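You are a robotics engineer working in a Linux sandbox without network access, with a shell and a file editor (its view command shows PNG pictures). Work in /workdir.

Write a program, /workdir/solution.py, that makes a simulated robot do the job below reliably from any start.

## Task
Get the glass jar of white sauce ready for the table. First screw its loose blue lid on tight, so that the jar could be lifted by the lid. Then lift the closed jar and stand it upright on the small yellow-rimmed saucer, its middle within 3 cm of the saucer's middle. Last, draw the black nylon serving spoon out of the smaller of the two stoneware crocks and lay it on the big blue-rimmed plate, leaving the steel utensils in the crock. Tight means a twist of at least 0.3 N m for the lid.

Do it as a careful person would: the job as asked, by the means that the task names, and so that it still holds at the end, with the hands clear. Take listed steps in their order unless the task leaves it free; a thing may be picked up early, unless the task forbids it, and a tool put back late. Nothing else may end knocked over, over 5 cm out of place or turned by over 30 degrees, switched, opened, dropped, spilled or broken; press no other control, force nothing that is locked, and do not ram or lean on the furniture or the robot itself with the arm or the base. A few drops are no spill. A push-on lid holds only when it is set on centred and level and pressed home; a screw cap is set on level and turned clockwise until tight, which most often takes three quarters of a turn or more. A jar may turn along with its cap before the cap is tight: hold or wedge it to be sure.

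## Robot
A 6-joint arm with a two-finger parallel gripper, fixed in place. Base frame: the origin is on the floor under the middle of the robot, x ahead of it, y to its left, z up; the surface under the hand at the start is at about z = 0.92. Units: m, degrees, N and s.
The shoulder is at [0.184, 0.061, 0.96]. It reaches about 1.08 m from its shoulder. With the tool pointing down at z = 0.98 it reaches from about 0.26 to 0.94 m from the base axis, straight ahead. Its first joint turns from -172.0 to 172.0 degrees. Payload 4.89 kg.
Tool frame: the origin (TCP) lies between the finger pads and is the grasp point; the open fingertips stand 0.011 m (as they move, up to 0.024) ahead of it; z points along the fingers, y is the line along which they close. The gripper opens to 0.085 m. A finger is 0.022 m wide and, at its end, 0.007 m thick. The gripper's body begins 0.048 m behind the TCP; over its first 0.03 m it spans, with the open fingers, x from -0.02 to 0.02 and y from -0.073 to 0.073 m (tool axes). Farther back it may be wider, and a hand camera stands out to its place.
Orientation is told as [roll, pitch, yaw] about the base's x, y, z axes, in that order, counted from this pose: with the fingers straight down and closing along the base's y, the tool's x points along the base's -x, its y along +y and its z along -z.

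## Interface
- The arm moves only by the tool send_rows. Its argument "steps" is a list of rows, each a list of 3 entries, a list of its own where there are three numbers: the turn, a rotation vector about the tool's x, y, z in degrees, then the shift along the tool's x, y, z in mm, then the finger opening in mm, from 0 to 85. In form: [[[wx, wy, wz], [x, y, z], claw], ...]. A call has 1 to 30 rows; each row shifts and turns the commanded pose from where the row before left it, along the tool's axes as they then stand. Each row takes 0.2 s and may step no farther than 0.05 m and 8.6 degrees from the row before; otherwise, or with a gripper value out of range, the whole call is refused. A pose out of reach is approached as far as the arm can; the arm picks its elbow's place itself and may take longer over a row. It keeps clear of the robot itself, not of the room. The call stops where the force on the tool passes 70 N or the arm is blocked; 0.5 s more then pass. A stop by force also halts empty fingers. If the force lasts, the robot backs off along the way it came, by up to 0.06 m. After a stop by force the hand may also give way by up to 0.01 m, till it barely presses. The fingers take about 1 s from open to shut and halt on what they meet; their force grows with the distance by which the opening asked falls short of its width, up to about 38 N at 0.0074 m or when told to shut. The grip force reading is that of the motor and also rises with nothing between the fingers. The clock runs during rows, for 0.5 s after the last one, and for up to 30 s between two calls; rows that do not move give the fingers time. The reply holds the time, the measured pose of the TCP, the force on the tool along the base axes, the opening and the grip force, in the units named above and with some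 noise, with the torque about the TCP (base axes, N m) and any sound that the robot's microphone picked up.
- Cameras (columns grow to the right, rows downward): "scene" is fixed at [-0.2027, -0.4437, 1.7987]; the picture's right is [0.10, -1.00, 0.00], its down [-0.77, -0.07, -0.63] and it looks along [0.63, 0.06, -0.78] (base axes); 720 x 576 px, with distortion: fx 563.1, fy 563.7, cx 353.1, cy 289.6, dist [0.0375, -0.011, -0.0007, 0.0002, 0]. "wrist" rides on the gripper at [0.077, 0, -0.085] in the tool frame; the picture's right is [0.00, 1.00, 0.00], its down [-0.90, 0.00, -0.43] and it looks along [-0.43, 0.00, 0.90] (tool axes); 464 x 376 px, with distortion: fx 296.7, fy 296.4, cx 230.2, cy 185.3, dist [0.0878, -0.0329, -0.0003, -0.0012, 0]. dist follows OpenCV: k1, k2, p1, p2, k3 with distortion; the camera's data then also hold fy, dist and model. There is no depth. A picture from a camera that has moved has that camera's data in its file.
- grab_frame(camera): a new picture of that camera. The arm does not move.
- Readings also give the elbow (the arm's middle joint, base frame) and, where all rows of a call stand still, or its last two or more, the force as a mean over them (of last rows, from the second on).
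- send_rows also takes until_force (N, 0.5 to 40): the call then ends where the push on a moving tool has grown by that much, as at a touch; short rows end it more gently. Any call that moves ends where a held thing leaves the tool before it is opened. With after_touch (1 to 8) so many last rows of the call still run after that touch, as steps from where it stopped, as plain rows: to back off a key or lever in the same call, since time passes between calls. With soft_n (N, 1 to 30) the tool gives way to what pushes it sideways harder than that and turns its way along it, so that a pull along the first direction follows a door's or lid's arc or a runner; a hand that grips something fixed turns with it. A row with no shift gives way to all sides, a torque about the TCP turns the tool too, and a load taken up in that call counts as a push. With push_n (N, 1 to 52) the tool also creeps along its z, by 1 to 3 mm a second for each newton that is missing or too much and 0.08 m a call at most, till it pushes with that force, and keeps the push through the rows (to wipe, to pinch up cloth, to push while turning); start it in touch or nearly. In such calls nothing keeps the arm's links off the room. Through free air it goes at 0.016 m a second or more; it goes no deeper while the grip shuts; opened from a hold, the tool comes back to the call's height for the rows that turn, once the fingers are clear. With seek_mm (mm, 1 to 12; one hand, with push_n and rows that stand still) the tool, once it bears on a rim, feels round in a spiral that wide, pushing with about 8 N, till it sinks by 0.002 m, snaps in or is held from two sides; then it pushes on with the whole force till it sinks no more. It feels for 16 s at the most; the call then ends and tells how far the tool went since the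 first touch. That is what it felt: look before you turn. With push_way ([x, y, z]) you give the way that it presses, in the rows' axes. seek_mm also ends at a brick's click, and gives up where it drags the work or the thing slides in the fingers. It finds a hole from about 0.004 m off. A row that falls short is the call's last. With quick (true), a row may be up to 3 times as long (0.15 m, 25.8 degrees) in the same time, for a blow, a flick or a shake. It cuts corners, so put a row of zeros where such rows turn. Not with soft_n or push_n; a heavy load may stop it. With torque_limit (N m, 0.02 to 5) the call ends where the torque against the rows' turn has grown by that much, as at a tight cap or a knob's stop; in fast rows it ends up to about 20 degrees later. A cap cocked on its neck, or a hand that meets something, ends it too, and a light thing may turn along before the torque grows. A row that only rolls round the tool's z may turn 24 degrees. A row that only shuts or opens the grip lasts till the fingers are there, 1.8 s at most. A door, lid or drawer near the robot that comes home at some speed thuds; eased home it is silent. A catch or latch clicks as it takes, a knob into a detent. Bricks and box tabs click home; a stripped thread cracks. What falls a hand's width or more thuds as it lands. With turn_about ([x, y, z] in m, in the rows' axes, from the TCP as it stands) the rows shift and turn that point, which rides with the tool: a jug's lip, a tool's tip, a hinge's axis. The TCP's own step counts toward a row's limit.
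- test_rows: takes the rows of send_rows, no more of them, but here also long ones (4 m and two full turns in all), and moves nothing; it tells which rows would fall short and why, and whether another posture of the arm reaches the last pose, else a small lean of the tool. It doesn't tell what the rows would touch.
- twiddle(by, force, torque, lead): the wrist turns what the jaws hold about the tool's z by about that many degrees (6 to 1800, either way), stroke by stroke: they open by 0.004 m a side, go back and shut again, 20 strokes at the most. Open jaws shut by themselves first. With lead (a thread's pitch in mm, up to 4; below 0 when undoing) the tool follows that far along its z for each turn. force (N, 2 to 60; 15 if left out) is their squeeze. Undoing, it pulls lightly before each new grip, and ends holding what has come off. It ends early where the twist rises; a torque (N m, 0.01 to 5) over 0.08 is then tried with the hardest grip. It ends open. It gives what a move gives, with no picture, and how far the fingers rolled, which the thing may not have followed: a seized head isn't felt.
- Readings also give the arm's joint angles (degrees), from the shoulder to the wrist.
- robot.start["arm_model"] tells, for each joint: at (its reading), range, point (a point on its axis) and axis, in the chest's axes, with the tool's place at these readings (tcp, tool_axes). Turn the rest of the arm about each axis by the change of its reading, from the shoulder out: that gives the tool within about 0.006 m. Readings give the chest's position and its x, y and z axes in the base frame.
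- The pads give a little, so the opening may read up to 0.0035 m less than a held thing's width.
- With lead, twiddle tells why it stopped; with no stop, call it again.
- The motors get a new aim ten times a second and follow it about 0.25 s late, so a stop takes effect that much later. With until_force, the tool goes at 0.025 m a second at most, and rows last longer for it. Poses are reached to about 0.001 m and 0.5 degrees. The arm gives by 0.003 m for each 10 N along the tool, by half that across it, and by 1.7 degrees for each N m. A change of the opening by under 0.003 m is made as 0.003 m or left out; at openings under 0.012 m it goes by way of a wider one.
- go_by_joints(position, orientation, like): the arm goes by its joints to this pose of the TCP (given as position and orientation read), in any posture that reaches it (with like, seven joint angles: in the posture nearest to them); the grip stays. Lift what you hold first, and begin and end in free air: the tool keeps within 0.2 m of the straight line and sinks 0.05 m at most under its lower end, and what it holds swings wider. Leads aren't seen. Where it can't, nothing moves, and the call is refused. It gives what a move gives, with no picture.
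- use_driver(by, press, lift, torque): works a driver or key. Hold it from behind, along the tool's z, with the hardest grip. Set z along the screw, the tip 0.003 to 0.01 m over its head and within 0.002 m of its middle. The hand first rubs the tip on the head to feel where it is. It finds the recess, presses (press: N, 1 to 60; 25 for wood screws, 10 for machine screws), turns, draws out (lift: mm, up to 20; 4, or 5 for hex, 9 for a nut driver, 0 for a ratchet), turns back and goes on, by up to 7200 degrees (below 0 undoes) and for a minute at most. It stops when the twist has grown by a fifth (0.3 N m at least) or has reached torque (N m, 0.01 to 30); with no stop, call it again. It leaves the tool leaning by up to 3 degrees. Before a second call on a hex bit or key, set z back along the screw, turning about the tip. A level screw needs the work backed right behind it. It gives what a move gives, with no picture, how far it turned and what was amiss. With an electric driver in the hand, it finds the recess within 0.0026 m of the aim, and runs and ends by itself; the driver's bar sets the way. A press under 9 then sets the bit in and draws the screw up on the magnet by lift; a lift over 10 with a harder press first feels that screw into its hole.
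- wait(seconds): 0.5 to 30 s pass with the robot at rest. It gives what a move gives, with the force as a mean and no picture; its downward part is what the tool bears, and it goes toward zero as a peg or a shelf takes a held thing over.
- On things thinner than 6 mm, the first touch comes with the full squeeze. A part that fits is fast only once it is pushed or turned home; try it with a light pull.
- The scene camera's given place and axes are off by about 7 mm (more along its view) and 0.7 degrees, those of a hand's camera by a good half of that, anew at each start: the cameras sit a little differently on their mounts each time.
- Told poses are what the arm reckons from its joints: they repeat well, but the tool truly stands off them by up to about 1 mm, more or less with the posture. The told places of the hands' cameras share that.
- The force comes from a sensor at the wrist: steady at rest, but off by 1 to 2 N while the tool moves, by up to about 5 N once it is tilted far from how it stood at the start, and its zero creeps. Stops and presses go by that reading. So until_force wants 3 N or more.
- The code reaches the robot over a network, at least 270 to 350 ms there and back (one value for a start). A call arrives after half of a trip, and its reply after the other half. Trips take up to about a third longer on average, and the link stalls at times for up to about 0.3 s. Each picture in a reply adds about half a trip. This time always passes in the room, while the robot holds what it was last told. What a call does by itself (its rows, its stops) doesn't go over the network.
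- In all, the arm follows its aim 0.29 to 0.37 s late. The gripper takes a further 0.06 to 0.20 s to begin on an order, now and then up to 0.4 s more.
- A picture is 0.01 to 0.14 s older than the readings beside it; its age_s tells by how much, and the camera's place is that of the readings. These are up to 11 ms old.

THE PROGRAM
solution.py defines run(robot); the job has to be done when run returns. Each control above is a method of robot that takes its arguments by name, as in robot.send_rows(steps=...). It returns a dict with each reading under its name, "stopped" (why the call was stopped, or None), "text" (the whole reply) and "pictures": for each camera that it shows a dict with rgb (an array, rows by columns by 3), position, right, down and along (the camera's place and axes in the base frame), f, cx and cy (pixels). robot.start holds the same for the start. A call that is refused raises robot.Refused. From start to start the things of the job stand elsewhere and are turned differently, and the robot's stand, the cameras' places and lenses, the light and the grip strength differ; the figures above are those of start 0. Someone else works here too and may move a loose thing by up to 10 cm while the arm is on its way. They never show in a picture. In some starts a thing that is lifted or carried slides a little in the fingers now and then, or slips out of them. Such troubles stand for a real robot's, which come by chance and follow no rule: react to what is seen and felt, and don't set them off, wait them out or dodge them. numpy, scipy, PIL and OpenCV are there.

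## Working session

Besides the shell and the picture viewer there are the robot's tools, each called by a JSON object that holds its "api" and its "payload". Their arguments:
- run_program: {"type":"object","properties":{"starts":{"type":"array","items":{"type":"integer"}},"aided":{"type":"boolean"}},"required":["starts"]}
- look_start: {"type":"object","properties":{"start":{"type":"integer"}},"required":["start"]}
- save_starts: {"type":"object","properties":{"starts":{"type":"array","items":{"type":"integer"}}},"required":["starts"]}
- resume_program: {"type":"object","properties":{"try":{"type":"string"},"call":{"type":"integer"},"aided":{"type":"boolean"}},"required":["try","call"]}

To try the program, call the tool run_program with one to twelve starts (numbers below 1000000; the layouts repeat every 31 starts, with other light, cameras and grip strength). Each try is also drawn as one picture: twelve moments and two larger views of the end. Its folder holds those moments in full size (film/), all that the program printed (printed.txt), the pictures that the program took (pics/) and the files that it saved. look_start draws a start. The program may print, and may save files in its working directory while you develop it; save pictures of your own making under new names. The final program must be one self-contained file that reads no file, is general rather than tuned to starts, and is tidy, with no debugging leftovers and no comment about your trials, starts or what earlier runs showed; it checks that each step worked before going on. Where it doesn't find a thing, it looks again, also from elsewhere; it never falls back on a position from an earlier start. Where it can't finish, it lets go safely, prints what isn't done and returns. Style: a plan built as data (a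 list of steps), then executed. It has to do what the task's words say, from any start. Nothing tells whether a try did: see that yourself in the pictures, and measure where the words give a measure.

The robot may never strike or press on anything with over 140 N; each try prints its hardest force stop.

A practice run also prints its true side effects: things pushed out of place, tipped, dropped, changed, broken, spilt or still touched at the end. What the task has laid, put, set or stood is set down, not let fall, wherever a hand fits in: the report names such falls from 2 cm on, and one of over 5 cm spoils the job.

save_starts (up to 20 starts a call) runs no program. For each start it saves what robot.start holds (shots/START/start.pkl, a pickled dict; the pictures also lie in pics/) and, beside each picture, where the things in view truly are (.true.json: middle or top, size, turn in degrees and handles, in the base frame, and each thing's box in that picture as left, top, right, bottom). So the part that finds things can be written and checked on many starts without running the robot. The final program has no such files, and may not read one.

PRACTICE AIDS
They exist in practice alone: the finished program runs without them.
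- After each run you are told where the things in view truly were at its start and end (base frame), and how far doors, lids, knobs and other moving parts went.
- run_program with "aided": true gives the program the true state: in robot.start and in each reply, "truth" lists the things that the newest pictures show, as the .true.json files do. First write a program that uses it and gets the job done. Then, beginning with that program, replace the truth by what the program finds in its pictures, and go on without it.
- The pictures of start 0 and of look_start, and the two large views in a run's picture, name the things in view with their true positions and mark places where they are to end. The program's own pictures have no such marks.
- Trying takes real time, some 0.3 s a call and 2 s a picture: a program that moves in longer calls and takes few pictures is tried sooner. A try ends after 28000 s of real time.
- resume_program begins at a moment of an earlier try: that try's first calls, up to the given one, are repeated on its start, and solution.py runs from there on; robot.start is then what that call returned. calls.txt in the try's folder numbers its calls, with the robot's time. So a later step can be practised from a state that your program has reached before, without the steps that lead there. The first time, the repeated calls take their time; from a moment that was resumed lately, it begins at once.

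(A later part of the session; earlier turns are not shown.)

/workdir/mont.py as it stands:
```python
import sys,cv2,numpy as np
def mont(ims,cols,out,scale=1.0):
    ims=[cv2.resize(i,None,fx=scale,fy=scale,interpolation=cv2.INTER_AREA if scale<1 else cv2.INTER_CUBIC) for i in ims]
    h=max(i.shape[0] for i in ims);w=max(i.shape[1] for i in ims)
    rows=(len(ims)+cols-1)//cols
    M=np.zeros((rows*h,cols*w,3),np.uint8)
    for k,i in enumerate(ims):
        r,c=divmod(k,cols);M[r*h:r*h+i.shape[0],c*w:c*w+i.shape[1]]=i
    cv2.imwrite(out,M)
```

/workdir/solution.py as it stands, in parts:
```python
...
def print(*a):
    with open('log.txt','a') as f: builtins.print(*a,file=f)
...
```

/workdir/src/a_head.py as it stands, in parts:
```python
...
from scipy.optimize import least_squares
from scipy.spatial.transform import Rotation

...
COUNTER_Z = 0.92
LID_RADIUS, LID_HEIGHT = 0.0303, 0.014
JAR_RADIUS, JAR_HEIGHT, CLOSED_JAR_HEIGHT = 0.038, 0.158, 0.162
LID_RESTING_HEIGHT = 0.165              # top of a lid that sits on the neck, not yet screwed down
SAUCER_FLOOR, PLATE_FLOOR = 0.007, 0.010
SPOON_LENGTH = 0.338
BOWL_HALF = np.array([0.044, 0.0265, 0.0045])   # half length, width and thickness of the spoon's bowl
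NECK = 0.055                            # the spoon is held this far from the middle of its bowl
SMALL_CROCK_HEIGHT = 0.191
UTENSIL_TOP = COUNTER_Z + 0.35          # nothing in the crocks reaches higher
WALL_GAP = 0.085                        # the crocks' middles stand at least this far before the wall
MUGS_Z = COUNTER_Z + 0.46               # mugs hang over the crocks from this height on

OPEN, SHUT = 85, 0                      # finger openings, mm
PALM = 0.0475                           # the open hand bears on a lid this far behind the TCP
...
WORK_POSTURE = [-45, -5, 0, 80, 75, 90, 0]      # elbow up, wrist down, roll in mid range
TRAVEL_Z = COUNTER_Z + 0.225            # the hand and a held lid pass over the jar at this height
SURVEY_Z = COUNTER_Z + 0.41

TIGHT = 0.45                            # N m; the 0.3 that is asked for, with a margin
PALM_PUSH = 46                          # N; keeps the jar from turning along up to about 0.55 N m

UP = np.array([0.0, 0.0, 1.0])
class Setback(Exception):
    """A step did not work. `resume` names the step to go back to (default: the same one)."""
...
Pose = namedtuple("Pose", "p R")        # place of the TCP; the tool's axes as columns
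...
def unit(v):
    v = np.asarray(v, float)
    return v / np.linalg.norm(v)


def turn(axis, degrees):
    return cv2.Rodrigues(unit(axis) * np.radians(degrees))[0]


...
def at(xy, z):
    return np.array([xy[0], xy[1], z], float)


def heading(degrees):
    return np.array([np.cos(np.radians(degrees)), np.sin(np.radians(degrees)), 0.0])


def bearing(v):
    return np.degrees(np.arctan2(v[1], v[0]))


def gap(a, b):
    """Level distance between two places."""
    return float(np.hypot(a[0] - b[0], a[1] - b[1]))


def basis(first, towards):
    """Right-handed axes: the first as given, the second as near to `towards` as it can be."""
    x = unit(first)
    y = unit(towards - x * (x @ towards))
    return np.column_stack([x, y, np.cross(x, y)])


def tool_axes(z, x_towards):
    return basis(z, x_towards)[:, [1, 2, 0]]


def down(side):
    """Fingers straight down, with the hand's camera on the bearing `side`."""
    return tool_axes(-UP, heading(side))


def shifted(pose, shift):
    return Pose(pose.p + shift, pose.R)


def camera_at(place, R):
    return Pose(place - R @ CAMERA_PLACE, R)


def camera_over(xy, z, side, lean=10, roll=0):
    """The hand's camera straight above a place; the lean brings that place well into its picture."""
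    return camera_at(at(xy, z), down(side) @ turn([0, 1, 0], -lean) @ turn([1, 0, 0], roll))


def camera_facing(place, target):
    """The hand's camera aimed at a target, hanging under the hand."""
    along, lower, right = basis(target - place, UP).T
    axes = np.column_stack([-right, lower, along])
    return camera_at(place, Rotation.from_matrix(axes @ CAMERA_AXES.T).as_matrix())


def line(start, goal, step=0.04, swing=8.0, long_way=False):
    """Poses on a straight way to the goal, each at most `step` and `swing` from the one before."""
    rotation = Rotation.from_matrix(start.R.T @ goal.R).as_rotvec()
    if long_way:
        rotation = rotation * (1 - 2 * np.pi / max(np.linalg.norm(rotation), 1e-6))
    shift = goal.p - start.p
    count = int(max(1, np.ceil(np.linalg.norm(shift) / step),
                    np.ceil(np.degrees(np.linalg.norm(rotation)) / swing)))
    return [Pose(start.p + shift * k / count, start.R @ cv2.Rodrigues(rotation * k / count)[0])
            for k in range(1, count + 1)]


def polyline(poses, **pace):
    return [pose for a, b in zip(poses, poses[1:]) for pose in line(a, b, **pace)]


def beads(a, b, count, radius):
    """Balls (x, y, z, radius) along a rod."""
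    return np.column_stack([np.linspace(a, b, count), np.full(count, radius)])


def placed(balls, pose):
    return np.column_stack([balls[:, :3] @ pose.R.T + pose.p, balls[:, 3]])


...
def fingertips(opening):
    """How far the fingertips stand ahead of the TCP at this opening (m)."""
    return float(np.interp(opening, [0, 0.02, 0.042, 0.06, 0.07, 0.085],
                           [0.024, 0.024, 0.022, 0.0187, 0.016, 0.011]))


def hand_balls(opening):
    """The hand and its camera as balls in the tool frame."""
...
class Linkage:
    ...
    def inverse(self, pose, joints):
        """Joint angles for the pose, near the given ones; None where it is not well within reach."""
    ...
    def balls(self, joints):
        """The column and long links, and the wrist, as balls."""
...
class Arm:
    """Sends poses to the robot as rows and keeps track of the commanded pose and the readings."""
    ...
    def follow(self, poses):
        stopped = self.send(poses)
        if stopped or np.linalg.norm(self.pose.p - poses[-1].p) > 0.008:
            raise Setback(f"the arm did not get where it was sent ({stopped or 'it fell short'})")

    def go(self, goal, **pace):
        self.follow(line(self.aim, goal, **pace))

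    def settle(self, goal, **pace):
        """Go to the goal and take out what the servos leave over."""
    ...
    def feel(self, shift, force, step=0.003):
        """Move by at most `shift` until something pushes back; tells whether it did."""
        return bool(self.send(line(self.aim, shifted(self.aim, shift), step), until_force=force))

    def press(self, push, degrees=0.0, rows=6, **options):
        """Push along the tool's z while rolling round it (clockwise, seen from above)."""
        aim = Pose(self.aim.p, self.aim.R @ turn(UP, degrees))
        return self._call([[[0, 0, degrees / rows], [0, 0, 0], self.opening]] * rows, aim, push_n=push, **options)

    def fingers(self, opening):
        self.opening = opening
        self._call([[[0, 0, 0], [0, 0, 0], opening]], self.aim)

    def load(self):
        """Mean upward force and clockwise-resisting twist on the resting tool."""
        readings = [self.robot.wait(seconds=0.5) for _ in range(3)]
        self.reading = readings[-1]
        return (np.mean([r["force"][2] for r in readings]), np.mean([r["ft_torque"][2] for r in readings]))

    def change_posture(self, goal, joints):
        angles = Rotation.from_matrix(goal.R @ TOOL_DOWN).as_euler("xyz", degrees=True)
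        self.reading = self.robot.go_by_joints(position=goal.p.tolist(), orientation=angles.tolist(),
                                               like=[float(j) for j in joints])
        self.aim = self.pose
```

View /workdir/v/a.png

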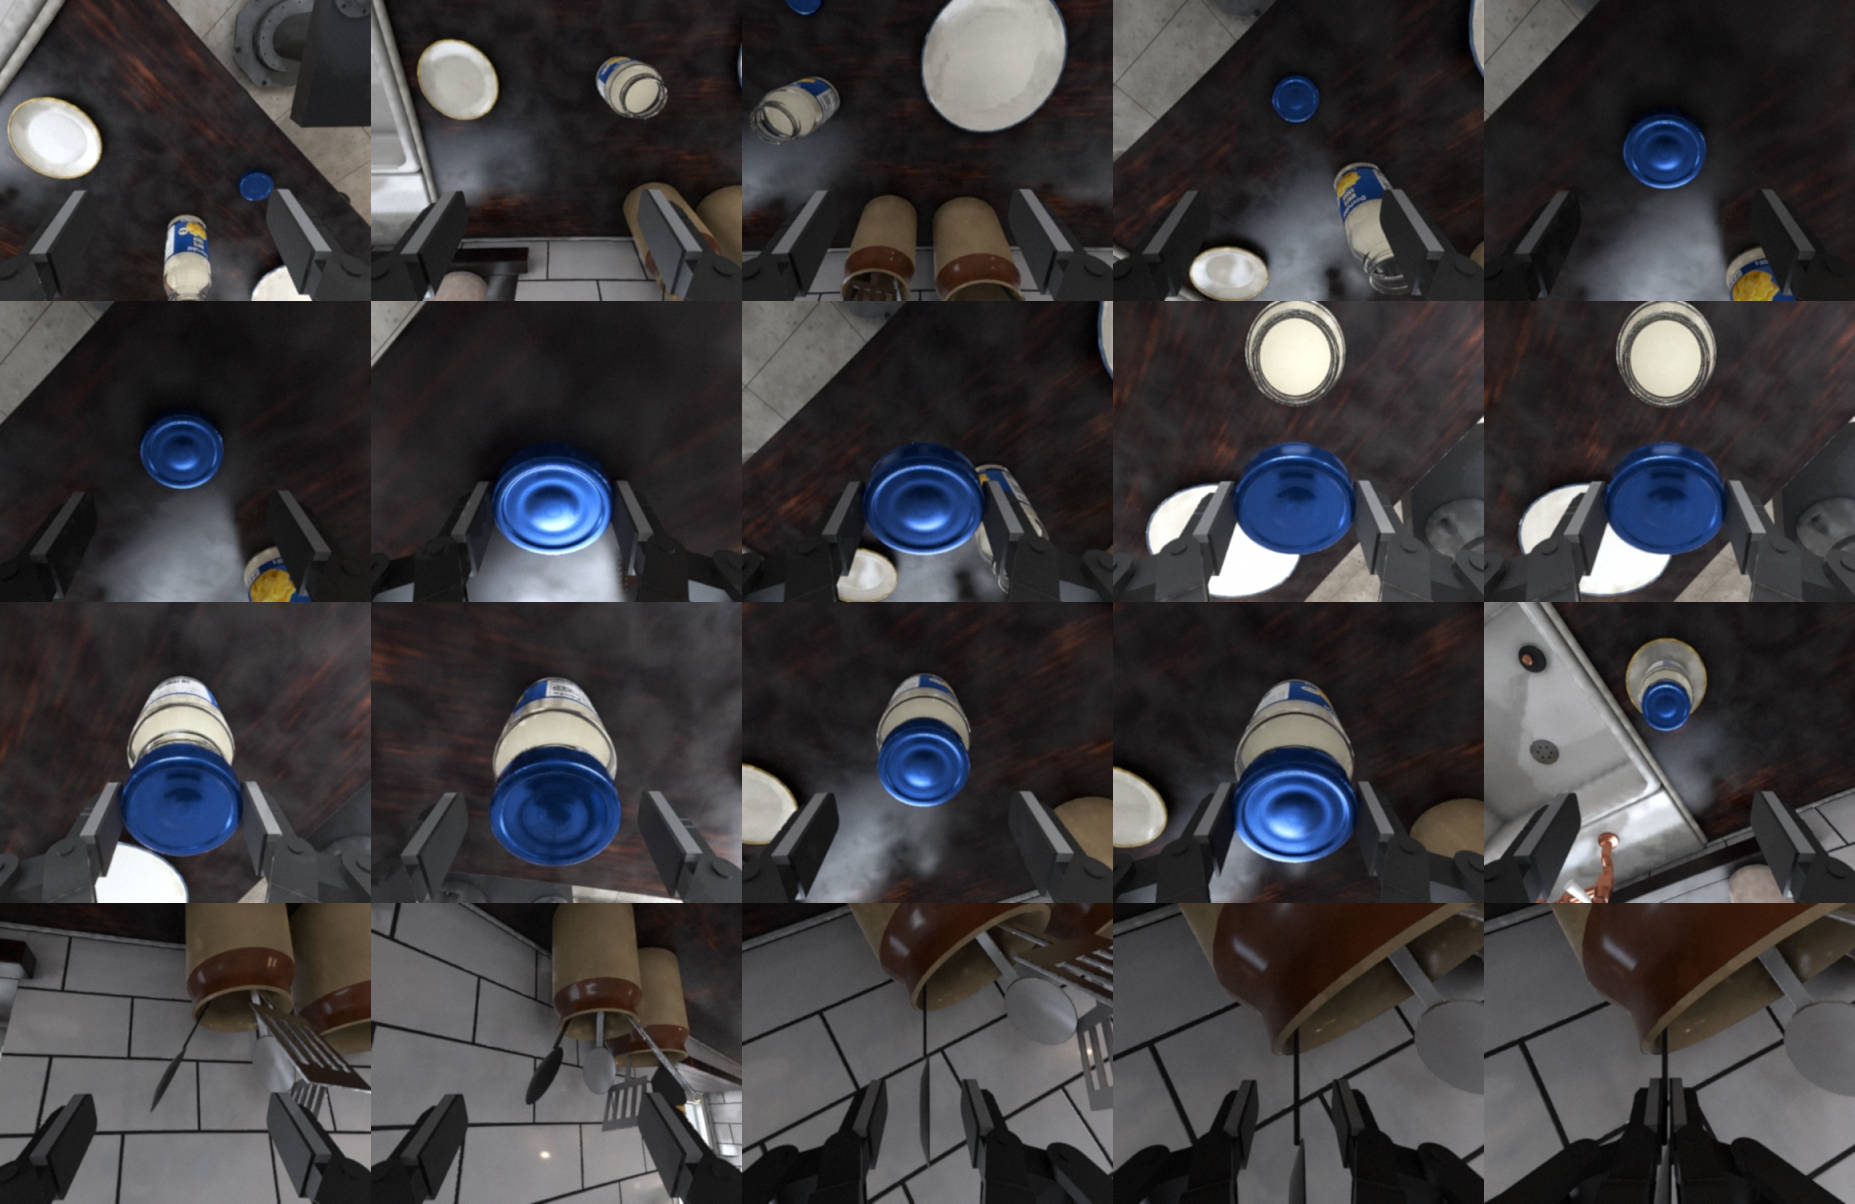

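```bash
cd /workdir; python3 - <<'E'
s=open('src/a_head.py').read()
s=s.replace('''def camera_over(xy, z, side, lean=10, roll=0):
    """The hand's camera straight above a place; the lean brings that place well into its picture."""
    return camera_at(at(xy, z), down(side) @ turn([0, 1, 0], -lean) @ turn([1, 0, 0], roll))
''','''def camera_over(xy, z, side, lean=10, roll=0):
    """The hand's camera straight above a place; the lean brings that place well into its picture."""
    return camera_at(at(xy, z), down(side) @ turn([0, 1, 0], lean) @ turn([1, 0, 0], roll))
''')
old=s[s.index('def line(start'):s.index('def polyline')]
new='''def raised(pose, z):
    return Pose(at(pose.p, max(pose.p[2], z)), pose.R)


def swung(pose, centre, R):
    return Pose(centre + R @ (pose.p - centre), R @ pose.R)


def line(start, goal, step=0.04, swing=8.0, long_way=False, around=None):
    """Poses on the way to the goal, each at most `step` and `swing` from the one before.

    The way is straight, or else an arc about the upright through the place `around`.
    """
    sweep, centre = 0.0, start.p
    if around is not None:
        sweep, centre = wrapped(bearing(goal.p - around) - bearing(start.p - around)), around
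    goal = swung(goal, centre, turn(UP, -sweep))
    rotation = Rotation.from_matrix(start.R.T @ goal.R).as_rotvec()
    if long_way:
        rotation = rotation * (1 - 2 * np.pi / max(np.linalg.norm(rotation), 1e-6))
    shift = goal.p - start.p
    length = np.hypot(np.linalg.norm(shift), np.radians(sweep) * max(gap(start.p, centre), gap(goal.p, centre)))
    count = int(np.ceil(max(1, length / step, (np.degrees(np.linalg.norm(rotation)) + abs(sweep)) / swing)))
    return [swung(Pose(start.p + shift * t, start.R @ cv2.Rodrigues(rotation * t)[0]), centre, turn(UP, sweep * t))
            for t in np.arange(1, count + 1) / count]


'''
s=s.replace(old,new)
s=s.replace('''def gap(a, b):''','''def wrapped(degrees):
    return (degrees + 180) % 360 - 180


def gap(a, b):''')
open('src/a_head.py','w').write(s)
E
cat > src/c_job.py <<'E'


# ---------------------------------------------------------------- moving about the room

SPARE = 0.03                            # a way that keeps this clear of everything is good enough
NO_LOAD = np.zeros((0, 4))


class Job:
    """What the steps share: the arm, the camera, where things were last seen and what is held."""

    def __init__(self, robot):
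        self.arm = Arm(robot)
        self.camera = Camera(robot, self.arm)
        self.foot = self.arm.linkage.foot
        scene = robot.start["pictures"]["scene"]
        watched = scene["position"] + scene["along"] * (COUNTER_Z - scene["position"][2]) / scene["along"][2]
        self.work_bearing = bearing(watched - self.foot)
        self.places = {}
        self.held, self.load, self.taken_at = None, NO_LOAD, None
        self.spoon = None               # the spoon's pose in the tool frame, while it is held

    def side(self):
        """The bearing on which the hand's camera stands now."""
        return bearing(self.arm.aim.R[:, 0])

    def sides(self, near=None):
        """Bearings for the hand's camera, the handiest first."""
        first = self.side() if near is None else bearing(self.foot - near)
        return [first + offset for offset in sorted(range(-160, 181, 20), key=abs)]

    def wall(self):
        """A place on the wall behind the crocks, and the way out from it."""
        crock = self.places["crock"]
        out = unit(np.cross(UP, self.places["big crock"] - crock))
        out *= np.sign(out @ (self.foot - crock))
        return crock - WALL_GAP * out, out

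    def room_gap(self, balls, ignore):
        """How near the balls come to the things in the room."""
        p, least = balls[:, :3], np.full(len(balls), np.inf)
        for name, place in self.places.items():
            for part, radius, bottom, top in BULK.get(name, ()):
                if part not in ignore:
                    aside = np.hypot(*(p - place)[:, :2].T) - radius
                    over = np.maximum(p[:, 2] - COUNTER_Z - top, COUNTER_Z + bottom - p[:, 2])
                    outside = np.hypot(np.maximum(aside, 0), np.maximum(over, 0))
                    least = np.minimum(least, outside + np.minimum(np.maximum(aside, over), 0))
        if "crock" in self.places and "big crock" in self.places and "wall" not in ignore:
            place, out = self.wall()
            before = (p - place) @ out
            least = np.minimum(least, np.minimum(before, np.maximum(before - MUGS_DEPTH, MUGS_Z - p[:, 2])))
        return np.min(least - balls[:, 3])

    def clearance(self, poses, joints, ignore, load, enough):
        """The least gap that arm, hand and load keep on the poses, and the joints at the last one."""
        hand, least = hand_balls(self.arm.opening / 1000), SPARE
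        for pose in poses:
            joints = self.arm.linkage.inverse(pose, joints)
            if joints is None:
                return -np.inf, None
            links, wrist = self.arm.linkage.balls(joints)
            carried = placed(load, pose)
            least = min(least, self.room_gap(np.vstack([placed(hand, pose), wrist, carried]), ignore))
            if len(carried):
                least = min(least, np.min(cdist(carried[:, :3], links[:, :3]) - carried[:, 3:] - links[:, 3]))
            if least <= enough:
                break
        return least, joints

    def routes(self, goal, height):
        """Ways to the goal: over the counter at that height, or high over the crocks."""
        start, slow = self.arm.aim, dict(step=0.02, swing=5.0) if self.held else {}
        for z in (height,) if self.held == "jar" else (height, SURVEY_Z):
            above = raised(start, z), raised(goal, z)
            for long_way in (False, True):
                yield (line(start, above[0], **slow) + line(*above, long_way=long_way, around=self.foot, **slow)
                       + line(above[1], goal, **slow))

    def approach(self, options, ignore=(), height=TRAVEL_Z, ignore_there=()):
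        """Go to the first pose of the option (a list of poses to come) that has the most room."""
        best, choice = 0.0, None
        for number, poses in enumerate(options):
            for route in self.routes(poses[0], height):
                room, joints = self.clearance(route, self.arm.joints, ignore, self.load, best)
                if room > best:
                    work = self.clearance(polyline(poses), joints, ignore + ignore_there, self.load, best)[0]
                    if min(room, work) > best:
                        best, choice = min(room, work), (number, route)
                    if work <= room:
                        break
            if best >= SPARE:
                break
        if choice is None:
            raise Setback("there is no clear way for the arm")
        self.arm.follow(choice[1])
        return choice[0]

    def rise(self, z=TRAVEL_Z, step=0.02):
        self.arm.go(raised(self.arm.aim, z), step=step)

    def grip(self, name, widths, load):
        """Shut the fingers and check that they have met a thing of the right width."""
        self.arm.fingers(SHUT)
        if not widths[0] < self.arm.width < widths[1]:
            raise Setback(f"the fingers did not get hold of the {name}")
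        self.held, self.load, self.taken_at = name, load, self.arm.pose

    def release(self, *openings):
        for opening in openings or (OPEN,):
            self.arm.fingers(opening)
        self.held, self.load = None, NO_LOAD

    # ------------------------------------------------------------ looking for things

    def survey(self, names):
        """Sweep the counter with the hand's camera, ever wider, until all these things are found."""
        views = []
        for offsets, reach in (((-28, 0, 28), 0.28), ((56, -56), 0.28), ((-84, -42, -14, 14, 42, 84), 0.36)):
            for offset in offsets:
                way = self.work_bearing + offset
                self.approach([[camera_over(self.foot + reach * heading(way), SURVEY_Z + 0.08, way + 180, lean=-6)]],
                              height=SURVEY_Z)
                views.append(self.camera.look())
            found = find_things(names, views)
            if len(found) == len(names):
                self.places.update(found)
                return
        raise Setback("could not find the " + ", ".join(name for name in names if name not in found))

    def where(self, name):
        if name not in self.places:
            self.survey([name])
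        return self.places[name]

    def sight(self, name, shape, stands, within=0.008, **planning):
        """Find a thing afresh from a stand over it; follow it, or look round, if it has been moved.

        `stands` gives the options for looking at a place. The result is the last picture.
        """
        offsets = [0.09 * heading(self.side() + angle) for angle in (180, 0, 90, 270)]
        place = self.where(name)
        for _ in range(8):
            self.approach(stands(place), **planning)
            view = self.camera.look(self.load)
            found = locate(shape, [view], self.places[name])
            if found is not None:
                self.places[name] = found
                if gap(found, place) < within:
                    return view
                place = found
            elif offsets:
                place = self.places[name] + offsets.pop(0)
            else:
                break
        del self.places[name]
        raise Setback(f"the {name} is not where it was")

    def sight_from_above(self, name, shape, z=COUNTER_Z + 0.34, **options):
        return self.sight(name, shape, lambda place: [[camera_over(place, z, side)] for side in self.sides()],
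                          **options)

    def confirm(self, name, shape):
        """A last look before the hand closes in: the thing has to be where it was."""
        view = self.camera.look(self.load)
        found = locate(shape, [view], self.places[name])
        if found is None or gap(found, self.places[name]) > 0.009:
            raise Setback(f"the {name} has been moved")
        return view


# ---------------------------------------------------------------- the steps

LID_WIDTHS, HANDLE_WIDTHS = (0.054, 0.066), (0.0012, 0.012)
LID_LOAD = np.array([[0, 0, 0.01, 0.033]])
JAR_LOAD = beads([0, 0, 0.01], [0, 0, 0.115], 5, 0.042)
STROKE = 190                            # how far the hand turns the lid in one go
JAR_LIFT = 0.045


def look_around(job):
    arm = job.arm
    job.release()
    if arm.linkage.inverse(arm.pose, arm.joints) is None or not 0 < arm.joints[3] < 180:
        way = bearing(arm.pose.p - job.foot)
        goal = Pose(at(job.foot + 0.42 * heading(way), SURVEY_Z), down(way + 180))
        job.rise(SURVEY_Z)
        arm.change_posture(goal, [way - 18] + WORK_POSTURE[1:])
    job.survey(["crock", "big crock", "plate", "saucer", "jar", "lid"])


def pick_up_lid(job):
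    """Look at the lid from all round, which also shows how the camera sits on the hand; take it."""
    arm = job.arm
    views = [job.sight_from_above("lid", LID, within=0.03)]
    lid = job.places["lid"]
    for offset, z, lean, roll in ((110, 0.42, 22, 14), (-110, 0.33, 14, -14)):
        job.approach([[camera_over(lid, COUNTER_Z + z, side + offset, lean, roll)] for side in job.sides(lid)])
        views.append(job.camera.look())
    grasp_z = COUNTER_Z + fingertips(2 * LID_RADIUS) + 0.002
    job.approach([[Pose(at(lid, z), down(side)) for z in (COUNTER_Z + 0.05, grasp_z)] for side in job.sides(lid)])
    views.append(job.camera.look())
    lid = job.places["lid"] = job.camera.calibrate(LID, views, lid)
    arm.fingers(76)
    arm.settle(Pose(at(lid, COUNTER_Z + 0.04), arm.aim.R))
    if arm.feel((grasp_z - arm.aim.p[2]) * UP, force=5):
        if arm.pose.p[2] > grasp_z + 0.004:
            raise Setback("the fingers came down on something")
        arm.go(shifted(arm.pose, 0.005 * UP))
    job.grip("lid", LID_WIDTHS, LID_LOAD)
    job.rise()


def set_lid_on_jar(job):
    arm = job.arm
    seat_z = COUNTER_Z + LID_RESTING_HEIGHT

    def stands(place):
        return [[camera_over(place, COUNTER_Z + 0.33, side), Pose(at(place, seat_z + 0.035), down(side)),
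                 Pose(at(place, seat_z), down(side))] for side in job.sides()]

    def over_jar(z):
        R = down(job.side())
        return Pose(at(job.places["jar"], z) - R @ hold, R)

    job.sight("jar", JAR, stands, within=0.02, ignore=("jar",))
    hold = lid_in_hand(job.sight("jar", JAR_MOUTH, stands, within=0.004, ignore=("jar",)))
    arm.go(over_jar(seat_z + 0.035), step=0.02)
    hold = lid_in_hand(job.confirm("jar", JAR))
    arm.settle(over_jar(seat_z + 0.014), step=0.01)
    if not arm.feel(-0.022 * UP, force=4, step=0.002):
        raise Setback("the lid did not meet the jar")

    def too_high():
        return (arm.pose.p + arm.pose.R @ hold)[2] > seat_z + 0.0035

    if too_high():
        arm.press(8, rows=4, seek_mm=5)
        if too_high():
            raise Setback("the lid sits on the jar's rim")
    job.release()
    job.places["lid"] = job.places["jar"]
    job.rise()


def reach_round_lid(job, z, poses_from):
    """Bring the open hand over the lid on the jar, on a side that leaves room for the poses to come."""
    job.sight_from_above("jar", LID_ON_JAR, within=0.006)
    jar = job.places["jar"]
    above = COUNTER_Z + LID_RESTING_HEIGHT + 0.035
    sides = job.sides(jar)
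    job.approach([[Pose(at(jar, above), down(side))] + poses_from(Pose(at(jar, z), down(side))) for side in sides],
                 ignore=("jar", "saucer"))
    job.confirm("jar", LID_ON_JAR)
    job.arm.settle(Pose(at(jar, above - 0.01), job.arm.aim.R))


def stroke_from(pose):
    return [Pose(pose.p, pose.R @ turn(UP, angle)) for angle in np.linspace(0, STROKE, 4)]


def close_on_lid(job, name, load, poses_from):
    arm, z = job.arm, COUNTER_Z + CLOSED_JAR_HEIGHT - 0.004
    reach_round_lid(job, z, poses_from)
    if arm.feel((z - arm.aim.p[2]) * UP, force=6):
        raise Setback("the fingers came down on the lid")
    job.grip(name, LID_WIDTHS, load)


def start_thread(job):
    """Run the lid down its thread with the fingers, pressing lightly so that the jar stays put."""
    arm = job.arm
    close_on_lid(job, "lid", LID_LOAD, stroke_from)
    arm.press(np.clip(0.4 * arm.reading["grasp_force"], 6, 12), STROKE, rows=24, torque_limit=0.22)
    job.release()
    job.rise()


def tighten_lid(job):
    """Bear on the lid with the palm, which pins the jar to the counter, and turn until it is tight."""
    arm = job.arm
    palm_z = COUNTER_Z + CLOSED_JAR_HEIGHT - PALM
    reach_round_lid(job, palm_z, stroke_from)
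    rest = arm.load()[1]
    if not arm.feel((palm_z - 0.006 - arm.aim.p[2]) * UP, force=5) or arm.pose.p[2] > palm_z + 0.006:
        raise Setback("the palm did not come to lie on the lid")
    arm.press(PALM_PUSH)
    twists = [0.0]
    while len(twists) * 10 <= STROKE and twists[-1] < TIGHT and min(twists[-3:]) < TIGHT_ENOUGH:
        arm.press(PALM_PUSH, 10, rows=3)
        twists.append(arm.load()[1] - rest)
    arm.press(2)
    job.rise()
    if twists[-1] < TIGHT_ENOUGH:
        raise Setback(f"the lid takes only {twists[-1]:.2f} N m so far")


def lift_jar(job):
    arm = job.arm
    job.sight_from_above("saucer", SAUCER, within=0.03)

    def carry(pose):
        return [pose, shifted(pose, JAR_LIFT * UP), Pose(at(job.places["saucer"], pose.p[2] + JAR_LIFT), pose.R)]

    close_on_lid(job, "jar", JAR_LOAD, carry)
    empty = arm.reading["force"][2]
    job.rise(arm.aim.p[2] + JAR_LIFT, step=0.008)
    if empty - arm.load()[0] < 3:
        job.held, job.load = "lid", LID_LOAD
        raise Setback("the lid came off the jar", resume=set_lid_on_jar)


def stand_jar_on_saucer(job):
    arm = job.arm
    z = job.taken_at.p[2] + JAR_LIFT
    job.sight("saucer", SAUCER, lambda place: [[Pose(at(place, z), down(side))] for side in job.sides()],
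              within=0.005, ignore=("jar", "saucer"), height=z)
    if not arm.feel(-(JAR_LIFT + 0.005) * UP, force=5, step=0.002):
        raise Setback("the jar did not meet the saucer")
    job.release()
    job.places["jar"] = at(arm.pose.p, 0)
    job.rise()


def check_jar(job):
    view = job.sight_from_above("jar", LID_ON_JAR, z=COUNTER_Z + 0.40, within=0.02)
    saucer = locate(SAUCER, [view], job.places["saucer"])
    if saucer is None or gap(saucer, job.places["jar"]) > 0.014:
        raise Setback("the jar is not in the middle of the saucer", resume=lift_jar)
    job.places["saucer"] = saucer


def spoon_grasp(spoon, end):
    """The hand's pose on the spoon's neck: pads on its flat sides, leaning back towards the bowl."""
    axis, width = spoon.R[:, 0], end * spoon.R[:, 1]
    R = tool_axes(np.cos(np.radians(35)) * width - np.sin(np.radians(35)) * axis, -axis)
    return Pose(spoon.p - NECK * axis - 0.010 * R[:, 2], R)


def backed(pose, distance):
    return shifted(pose, -distance * pose.R[:, 2])


def drawing(spoon, hand):
    """Poses that draw the spoon up along itself over the crock's rim, leaning it towards the hand."""
    axis = spoon.R[:, 0]
    to_rim = (spoon.p[2] - COUNTER_Z - SMALL_CROCK_HEIGHT) / axis[2]
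    rim, inside = spoon.p - to_rim * axis, SPOON_LENGTH - BOWL_HALF[0] - to_rim
    pivot = np.cross(hand.R[:, 2], axis)
    return [swung(shifted(hand, share * (inside + 0.035) * axis), rim, turn(pivot, lean))
            for share, lean in ((0, 0), (0.25, 0), (0.5, 6), (0.75, 14), (1, 22))]


def grip_spoon(job):
    arm = job.arm
    crock, out = job.where("crock"), job.wall()[1]
    away = np.sign(np.cross(out, crock - job.places["big crock"])[2])
    target, views = at(crock, COUNTER_Z + 0.24), []
    for angles in ((15, 35, 55), (-10, 70), (25, 45)):
        for angle in angles:
            way = heading(bearing(out) + away * angle)
            job.approach([[camera_facing(target + distance * way + 0.1 * UP, target)] for distance in (0.32, 0.37)])
            views.append(job.camera.look())
        spoon = find_spoon(views, crock)
        if spoon is not None:
            break
    else:
        raise Setback("could not see the black spoon in the crock")
    arm.fingers(40)
    ends = sorted((1, -1), key=lambda end: end * spoon.R[:, 1] @ out)
    grasps = [spoon_grasp(spoon, end) for end in ends]
    end = ends[job.approach([[backed(grasp, 0.13)] + drawing(spoon, grasp) for grasp in grasps],
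                            ignore_there=("utensils", "crock", "wall"))]
    spoon = refit_spoon(views + [job.camera.look()], spoon)
    grasp = spoon_grasp(spoon, end)
    arm.settle(backed(grasp, 0.05), step=0.02)
    if arm.feel(0.05 * grasp.R[:, 2], force=5, step=0.005):
        raise Setback("the fingers met something on the way to the spoon")
    job.spoon = Pose(grasp.R.T @ (spoon.p - grasp.p), grasp.R.T @ spoon.R)
    handle = beads([-0.05, 0, 0], [BOWL_HALF[0] - SPOON_LENGTH, 0, 0], 12, 0.012)
    job.grip("spoon", HANDLE_WIDTHS, placed(np.vstack([handle, beads([-0.02, 0, 0], [0.02, 0, 0], 2, 0.027)]),
                                            job.spoon))


def draw_spoon(job):
    arm, hand = job.arm, job.taken_at
    poses = drawing(Pose(hand.p + hand.R @ job.spoon.p, hand.R @ job.spoon.R), hand)
    arm.follow(polyline([arm.aim] + poses[1:], step=0.012))
    arm.go(shifted(arm.aim, 0.15 * job.wall()[1]), step=0.02)
    if arm.width < HANDLE_WIDTHS[0]:
        raise Setback("the spoon is no longer in the fingers")


def laying(job, plate, way, roll):
    """The hand's pose with the spoon on edge on the plate, its bowl on the bearing `way`."""
    axis = job.spoon.R[:, 0]
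    lying = basis(heading(way) + 0.05 * UP, -UP) @ turn([1, 0, 0], roll)
    R = lying @ basis(axis, UP).T
    neck = at(plate + 0.042 * heading(way), COUNTER_Z + PLATE_FLOOR + 0.02)
    return Pose(neck - R @ (job.spoon.p - NECK * axis), R)


def lay_spoon_on_plate(job):
    arm = job.arm
    outward = bearing(job.where("plate") - job.foot)
    ways = [(outward + offset, roll) for offset in sorted(range(-160, 181, 20), key=abs) for roll in (25, -25)]

    def stands(place):
        lays = [laying(job, place, way, roll) for way, roll in ways]
        return [[shifted(lay, 0.12 * UP), lay, backed(lay, 0.08)] for lay in lays]

    job.sight("plate", PLATE, stands, within=0.012, ignore=("plate",), height=COUNTER_Z + 0.15)
    arm.go(shifted(arm.aim, -0.04 * UP), step=0.01)
    if not arm.feel(-0.09 * UP, force=3):
        raise Setback("the spoon did not meet the plate")
    job.release(14, 22, 32)
    arm.go(backed(arm.aim, 0.06), step=0.006)
    job.rise()
    job.release()


def check_spoon(job):
    view = job.sight_from_above("plate", PLATE, z=COUNTER_Z + 0.42, within=0.04)
    if not spoon_lies_on(job.places["plate"], view):
        raise Setback("the spoon does not lie on the plate", resume=grip_spoon)


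# ---------------------------------------------------------------- the plan

# A step that needs something in the hand names the step that fetches it.
Step = namedtuple("Step", "task action fetch", defaults=[None])

PLAN = [
    Step("find the things", look_around),
    Step("pick up the lid", pick_up_lid),
    Step("set the lid on the jar", set_lid_on_jar, fetch=pick_up_lid),
    Step("start the lid on its thread", start_thread),
    Step("screw the lid tight", tighten_lid),
    Step("lift the jar", lift_jar),
    Step("stand the jar on the saucer", stand_jar_on_saucer, fetch=lift_jar),
    Step("check the jar on the saucer", check_jar),
    Step("take hold of the black spoon", grip_spoon),
    Step("draw the spoon out of the crock", draw_spoon, fetch=grip_spoon),
    Step("lay the spoon on the plate", lay_spoon_on_plate, fetch=grip_spoon),
    Step("check the spoon on the plate", check_spoon),
]
TRIES = 4


def put_down(job):
    """Set what is held down where it was taken (the spoon: straight down), and let go."""
    arm = job.arm
    if job.held != "spoon":
        arm.go(Pose(at(job.taken_at.p, arm.aim.p[2]), arm.aim.R), step=0.02)
    arm.feel((COUNTER_Z - arm.aim.p[2]) * UP, force=5)
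    job.release()


def recover(job, let_go):
    """After a setback: notice an empty hand, let go if need be, and get clear of the work."""
    arm = job.arm
    if job.held:
        arm.fingers(SHUT)
        if arm.width < (HANDLE_WIDTHS if job.held == "spoon" else LID_WIDTHS)[0]:
            job.held, job.load = None, NO_LOAD
        elif let_go or job.held == "jar":
            put_down(job)
    if not job.held:
        upright = arm.aim.R[2, 2] < -0.9
        job.release(OPEN if upright else 40)
        if not upright:
            arm.go(backed(arm.aim, 0.1), step=0.02)
    job.rise()


def run(robot):
    job, setbacks, number = Job(robot), Counter(), 0
    actions = [step.action for step in PLAN]
    while number < len(PLAN):
        step = PLAN[number]
        try:
            step.action(job)
            number += 1
        except (Setback, robot.Refused) as setback:
            print(f"{step.task}: {setback}")
            setbacks[step] += 1
            giving_up = setbacks[step] >= TRIES
            try:
                recover(job, let_go=giving_up)
            except (Setback, robot.Refused) as trouble:
                print(f"getting clear: {trouble}")
            if giving_up:
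                print("Not done: " + "; ".join(step.task for step in PLAN[number:]) + ".")
                return
            resume = getattr(setback, "resume", None) or (step.fetch if step.fetch and not job.held else step.action)
            number = actions.index(resume)
    print("Done: the closed jar stands on the saucer and the black spoon lies on the plate.")
E
python3 - <<'E'
s=open('/workdir/src/a_head.py').read()
s=s.replace("from scipy.spatial.transform import Rotation","from scipy.spatial.distance import cdist\nfrom scipy.spatial.transform import Rotation")
s=s.replace('''UTENSIL_TOP = COUNTER_Z + 0.35          # nothing in the crocks reaches higher
''','')
s=s.replace('''MUGS_Z = COUNTER_Z + 0.46               # mugs hang over the crocks from this height on
''','''MUGS_Z, MUGS_DEPTH = COUNTER_Z + 0.47, 0.13     # mugs hang on that wall from this height on

# The room that each thing takes up, as upright cylinders: (part, radius, bottom, top).
BULK = {
    "jar": [("jar", JAR_RADIUS, 0, 0.17)],
    "saucer": [("saucer", 0.07, 0, 0.019)],
    "plate": [("plate", 0.125, 0, 0.024)],
    "crock": [("crock", 0.068, 0, 0.195), ("utensils", 0.09, 0.19, 0.25), ("utensils", 0.12, 0.25, 0.32)],
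    "big crock": [("big crock", 0.082, 0, 0.21), ("utensils", 0.12, 0.21, 0.35)],
}
''')
s=s.replace('''TIGHT = 0.45                            # N m; the 0.3 that is asked for, with a margin
''','''TIGHT, TIGHT_ENOUGH = 0.45, 0.37        # N m; the twist aimed at, and the least that will do
''')
open('/workdir/src/a_head.py','w').write(s)
E
cat > src/b_stub.py <<'E'


# ---- development stand-in for the eyes
import builtins
def log(*a):
    with open('log.txt','a') as f: builtins.print(*a,file=f)
LID,JAR,JAR_MOUTH,LID_ON_JAR,SAUCER,PLATE='lid','jar of pasta sauce','jar of pasta sauce','lid','saucer','dinner plate'
TRUE={}
class Camera:
    def __init__(s,robot,arm): s.robot,s.arm=robot,arm;s.note(robot.start)
    def note(s,r):
        seen={}
        for t in r['truth']: seen.setdefault(t['name'],t)
        for n,t in seen.items():
            if n=='serving spoon' and t['size'][0]<0.33 and max(t['size'])<0.33: continue
            if n in TRUE and np.linalg.norm(np.subtract(TRUE[n]['centre'],t['centre']))>0.003: log('     moved',n,TRUE[n]['centre'],t['centre'],t['yaw'],t['tilt'])
            TRUE[n]=t
        return seen
    def look(s,load=None):
        r=s.robot.grab_frame(camera='wrist');seen=s.note(r)
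        import inspect
        log('  look',r['time'],[f.function for f in inspect.stack()[1:4]],list(seen))
        import json
        with open('looks.jsonl','a') as f: f.write(json.dumps(dict(pos=list(map(float,r['pictures']['wrist']['position'])),stack=[f.function for f in inspect.stack()[1:5]],truth=dict(TRUE),seen=list(seen),p=list(s.arm.pose.p),R=s.arm.pose.R.tolist(),width=s.arm.width,load=None if load is None else load.tolist()))+'\n')
        return dict(seen=seen,pose=s.arm.pose)
    def calibrate(s,shape,views,near):
        p=at(TRUE['lid']['centre'],0)
        if gap(p,near)>0.01: raise Setback('the lid has been moved')
        return p
def locate(shape,views,near):
    for v in views:
        if shape in v['seen']: return at(v['seen'][shape]['centre'],0)
    if shape in TRUE and shape!='lid': return at(TRUE[shape]['centre'],0)
def find_things(names,views):
    out={}
    u,n=unit([1,1,0]),unit([1,-1,0])
    for k in names:
        t={'jar':JAR,'plate':PLATE,'crock':'serving spoon','big crock':'serving spoon'}.get(k,k)
        if t in TRUE:
            p=at(TRUE[t]['centre'],0)
            if 'crock' in k: p=p+0.029*u-0.015*n
            if k=='big crock': p=p+0.185*u+0.02*n
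            out[k]=p
    return out
def lid_in_hand(v):
    P=v['pose'];h=P.R.T@(np.array(v['seen']['lid']['centre'])-P.p)-[0,0,0.007];log('     hold',h.round(4));return h
def find_spoon(views,crock):
    t=TRUE['serving spoon'];log('     spoon',t)
    e=np.radians(t['tilt']);a=np.cos(e)*heading(t['yaw'])+np.sin(e)*UP
    if t['tilt']<40: return None
    return Pose(np.array(t['centre'])+0.125*a,basis(a,np.cross(UP,a)))
def refit_spoon(views,spoon): return spoon
def spoon_lies_on(plate,view): log('     spoon',TRUE['serving spoon'],plate);return True
E
cat > src/z_debug.py <<'E'


# ---- development logging
import builtins, time as _time
def log(*a):
    with open('log.txt','a') as f: builtins.print(*a,file=f)
_skip=('time','position','orientation','force','ft_torque','gripper_width','grasp_force','joint angles','elbow','chest position','chest axes',"joints allow a turn about the tool's z of")
def _logged(name):
    f=getattr(Arm,name)
    def g(self,*a,**k):
        try: return f(self,*a,**k)
        finally:
            r=self.reading
            log('   ',name,{x:y for x,y in k.items()} if name=='_call' else '',len(a[0]) if name=='_call' else '','t',r['time'],'p',r['position'],'F',r['force'],'Tz',r['ft_torque'][2],'w',r['gripper_width'],r['grasp_force'],'j7',r['joint angles'][6],*[l[:130] for l in r['text'].split('\n') if l.split(':')[0] not in _skip and not l.startswith('mean force')])
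    setattr(Arm,name,g)
_logged('_call');_logged('load');_logged('change_posture')
def _wrap(step):
    def g(job):
        log('STEP',step.task);t=_time.process_time()
        try: return step.action(job)
        except Exception as e:
            log('SETBACK',repr(e));raise
        finally: log('  cpu %.1f'%(_time.process_time()-t))
    g.__name__=step.action.__name__
    globals()[g.__name__]=g
    return g
_new={s.action:_wrap(s) for s in PLAN}
PLAN=[s._replace(action=_new[s.action],fetch=_new.get(s.fetch)) for s in PLAN]
E
cat src/a_head.py src/b_stub.py src/c_job.py src/z_debug.py > solution.py; python3 -c "import solution"
```

```text
(no output)
```

{"api": "run_program", "payload": {"starts": [3], "aided": true}}

```text
start 3: the program ran to its end; ended at 19 s after 16 calls; force stops 0; side effects: none; picture: runs/010_start3/film.png
truly, at the start (base frame, m): jar of pasta sauce middle [0.333, -0.466, 0.999], turned -122.0 degrees; saucer middle [0.132, -0.674, 0.929], turned 73.0 degrees; serving spoon middle [0.614, -0.626, 1.077], turned -130.0 degrees; dinner plate middle [0.518, -0.199, 0.932], turned 51.0 degrees; lid middle [0.225, -0.341, 0.927], turned 135.0 degrees
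truly, at the end (base frame, m): jar of pasta sauce middle [0.333, -0.466, 0.999], turned -122.0 degrees; saucer middle [0.132, -0.674, 0.929], turned 73.0 degrees; serving spoon middle [0.614, -0.626, 1.077], turned -130.0 degrees; dinner plate middle [0.518, -0.199, 0.932], turned 51.0 degrees; lid middle [0.225, -0.341, 0.927], turned 135.0 degrees
find the things: the arm did not get where it was sent (it fell short)
find the things: the arm did not get where it was sent (it fell short)
find the things: the arm did not get where it was sent (it fell short)
find the things: the arm did not get where it was sent (it fell short)
Not done: find the things; pick up the lid; set the lid on the jar; start the lid on its thread; screw the lid tight; lift the jar; stand the jar on the saucer; check the jar on the saucer; take hold of the black spoon; draw the spoon out of the crock; lay the spoon on the plate; check the spoon on the plate.
```

```bash
cd /workdir; cat runs/010_start3/log.txt | cut -c1-260; cat runs/010_start3/calls.txt | cut -c1-250 | head
```

```text
STEP find the things
    _call {} 1 t 1.1 p [0.0527, -0.4714, 1.2063] F [0.0, -0.2, 0.0] Tz 0.0 w 0.0853 0.1 j7 -107.4
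    _call {} 21 t 2.3 p [0.0528, -0.4713, 1.2164] F [0.2, -0.3, -0.9] Tz -0.01 w 0.0853 0.0 j7 -107.4 out of reach, approached as far as the arm can: row 1 (row 1: the arm would meet the robot's body; short by 0.021 m and 0.0 degree
SETBACK Setback('the arm did not get where it was sent (it fell short)')
  cpu 0.0
    _call {} 1 t 3.5 p [0.0528, -0.4713, 1.2163] F [0.3, -0.4, -0.7] Tz 0.0 w 0.0853 0.1 j7 -107.4
    _call {} 1 t 4.7 p [0.0528, -0.4713, 1.2163] F [0.3, -0.3, -0.8] Tz 0.0 w 0.0853 0.0 j7 -107.4
STEP find the things
    _call {} 1 t 5.9 p [0.0528, -0.4713, 1.2163] F [0.3, -0.4, -0.9] Tz 0.01 w 0.0853 0.1 j7 -107.4
    _call {} 20 t 7.1 p [0.0528, -0.4713, 1.2163] F [0.3, -0.3, -0.7] Tz 0.0 w 0.0853 0.0 j7 -107.4 out of reach, approached as far as the arm can: row 1 (row 1: the arm would meet the robot's body; short by 0.038 m and 0.0 degree
SETBACK Setback('the arm did not get where it was sent (it fell short)')
  cpu 0.0
    _call {} 1 t 8.3 p [0.0528, -0.4713, 1.2163] F [0.3, -0.4, -0.7] Tz 0.01 w 0.0853 0.0 j7 -107.4
    _call {} 1 t 9.5 p [0.0528, -0.4713, 1.2163] F [0.2, -0.3, -0.8] Tz 0.0 w 0.0853 0.0 j7 -107.4
STEP find the things
    _call {} 1 t 10.7 p [0.0528, -0.4713, 1.2163] F [0.3, -0.3, -0.6] Tz 0.0 w 0.0853 0.1 j7 -107.4
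    _call {} 20 t 12.0 p [0.0528, -0.4713, 1.2163] F [0.1, -0.3, -0.6] Tz 0.0 w 0.0853 0.1 j7 -107.4 out of reach, approached as far as the arm can: row 1 (row 1: the arm would meet the robot's body; short by 0.038 m and 0.0 degree
SETBACK Setback('the arm did not get where it was sent (it fell short)')
  cpu 0.0
    _call {} 1 t 13.2 p [0.0528, -0.4713, 1.2163] F [0.1, -0.4, -0.9] Tz 0.0 w 0.0853 0.2 j7 -107.4
    _call {} 1 t 14.3 p [0.0528, -0.4713, 1.2163] F [0.3, -0.3, -0.8] Tz 0.01 w 0.0853 0.1 j7 -107.4
STEP find the things
    _call {} 1 t 15.5 p [0.0528, -0.4713, 1.2163] F [0.3, -0.1, -0.6] Tz 0.0 w 0.0853 0.1 j7 -107.4
    _call {} 20 t 16.8 p [0.0528, -0.4713, 1.2163] F [0.2, -0.5, -0.6] Tz 0.01 w 0.0853 0.1 j7 -107.4 out of reach, approached as far as the arm can: row 1 (row 1: the arm would meet the robot's body; short by 0.038 m and 0.0 degree
SETBACK Setback('the arm did not get where it was sent (it fell short)')
  cpu 0.0
    _call {} 1 t 18.0 p [0.0528, -0.4713, 1.2163] F [0.3, -0.3, -0.6] Tz 0.0 w 0.0853 0.1 j7 -107.4
    _call {} 1 t 19.2 p [0.0528, -0.4713, 1.2163] F [0.0, -0.5, -0.5] Tz 0.0 w 0.0853 0.1 j7 -107.4
1 1.1 s send_rows
2 2.3 s send_rows
3 3.5 s send_rows
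4 4.7 s send_rows
5 5.9 s send_rows
6 7.1 s send_rows
7 8.3 s send_rows
8 9.5 s send_rows
9 10.7 s send_rows
10 12.0 s send_rows
```

```bash
cd /workdir; ls runs/010_start3/film; python3 -c "
import cv2,glob,pickle,numpy as np
from mont import mont
mont([cv2.imread(f'shots/{s}/pics/000_scene.png') for s in (3,17,15,16,12,4)],3,'v/a.png',0.8)
for s in (3,14,10,16,2,4,0):
    st=pickle.load(open(f'shots/{s}/start.pkl','rb'));print(s,st['joint angles'],st['elbow'],st['position'])
print(st['arm_model'])
"
```

```text
00_0s.png
01_0s.png
02_6s.png
03_6s.png
04_6s.png
05_12s.png
06_12s.png
07_18s.png
08_18s.png
09_18s.png
10_19s.png
11_19s.png
3 [-107.4, -4.7, 0.0, 85.2, 80.6, 90.0, -107.4] [0.0769, 0.031, 1.384] [0.0526, -0.4714, 1.2063]
14 [-116.1, -0.8, 0.0, 75.1, 74.4, 90.1, -116.1] [0.0692, 0.0021, 1.3849] [-0.0275, -0.4825, 1.2493]
10 [-92.1, -7.1, 0.0, 87.3, 80.5, 90.0, -92.1] [0.0689, 0.0519, 1.3821] [0.1779, -0.4397, 1.2066]
16 [-90.9, -11.9, 0.0, 84.8, 73.0, 90.0, -90.9] [0.068, 0.0882, 1.376] [0.1877, -0.3891, 1.2494]
2 [-118.3, 52.3, 0.0, 2.3, 234.7, -90.0, 61.7] [-0.0931, -0.3, 1.2199] [-0.0856, -0.5534, 1.2045]
4 [0.3, -4.1, 0.0, 81.1, 77.1, 90.0, 0.3] [0.0299, 0.007, 1.3839] [0.5113, 0.1363, 1.2295]
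0 [-63.8, -17.0, 0.0, 76.5, 59.4, 90.0, -63.8] [0.011, 0.1152, 1.3659] [0.3183, -0.2218, 1.3235]
{'at': [-63.81, -17.05, 0.0, 76.51, 59.44, 90.03, -63.78], 'range': [[-170.0, 170.0], [-95.0, 112.0], [0.0, 0.0], [2.0, 164.0], [-66.0, 273.0], [-170.0, 170.0], [-175.0, 175.0]], 'point': [[0.06, 0.0, 0.0], [0.1838, 0.0609, 0.0], [0.1838, 0.0609, 0.0], [0.0113, 0.1149, 0.4063], [0.1603, -0.1881, 0.6055], [0.2743, -0.132, 0.6055], [0.3183, -0.2217, 0.5054]], 'axis': [[0.0, 0.0, 1.0], [0.8973, 0.4414, 0.0], [0.0, 0.0, 0.0], [0.8973, 0.4414, 0.0], [-0.8973, -0.4414, 0.0], [-0.4414, 0.8973, 0.0005], [-0.0007, 0.0002, -1.0]], 'slides': [False, False, False, False, False, False, False], 'tcp': [0.3182, -0.2217, 0.3634], 'tool_axes': [[-1.0, 0.0004, 0.0007], [0.0004, 1.0, 0.0002], [-0.0007, 0.0002, -1.0]]}
```

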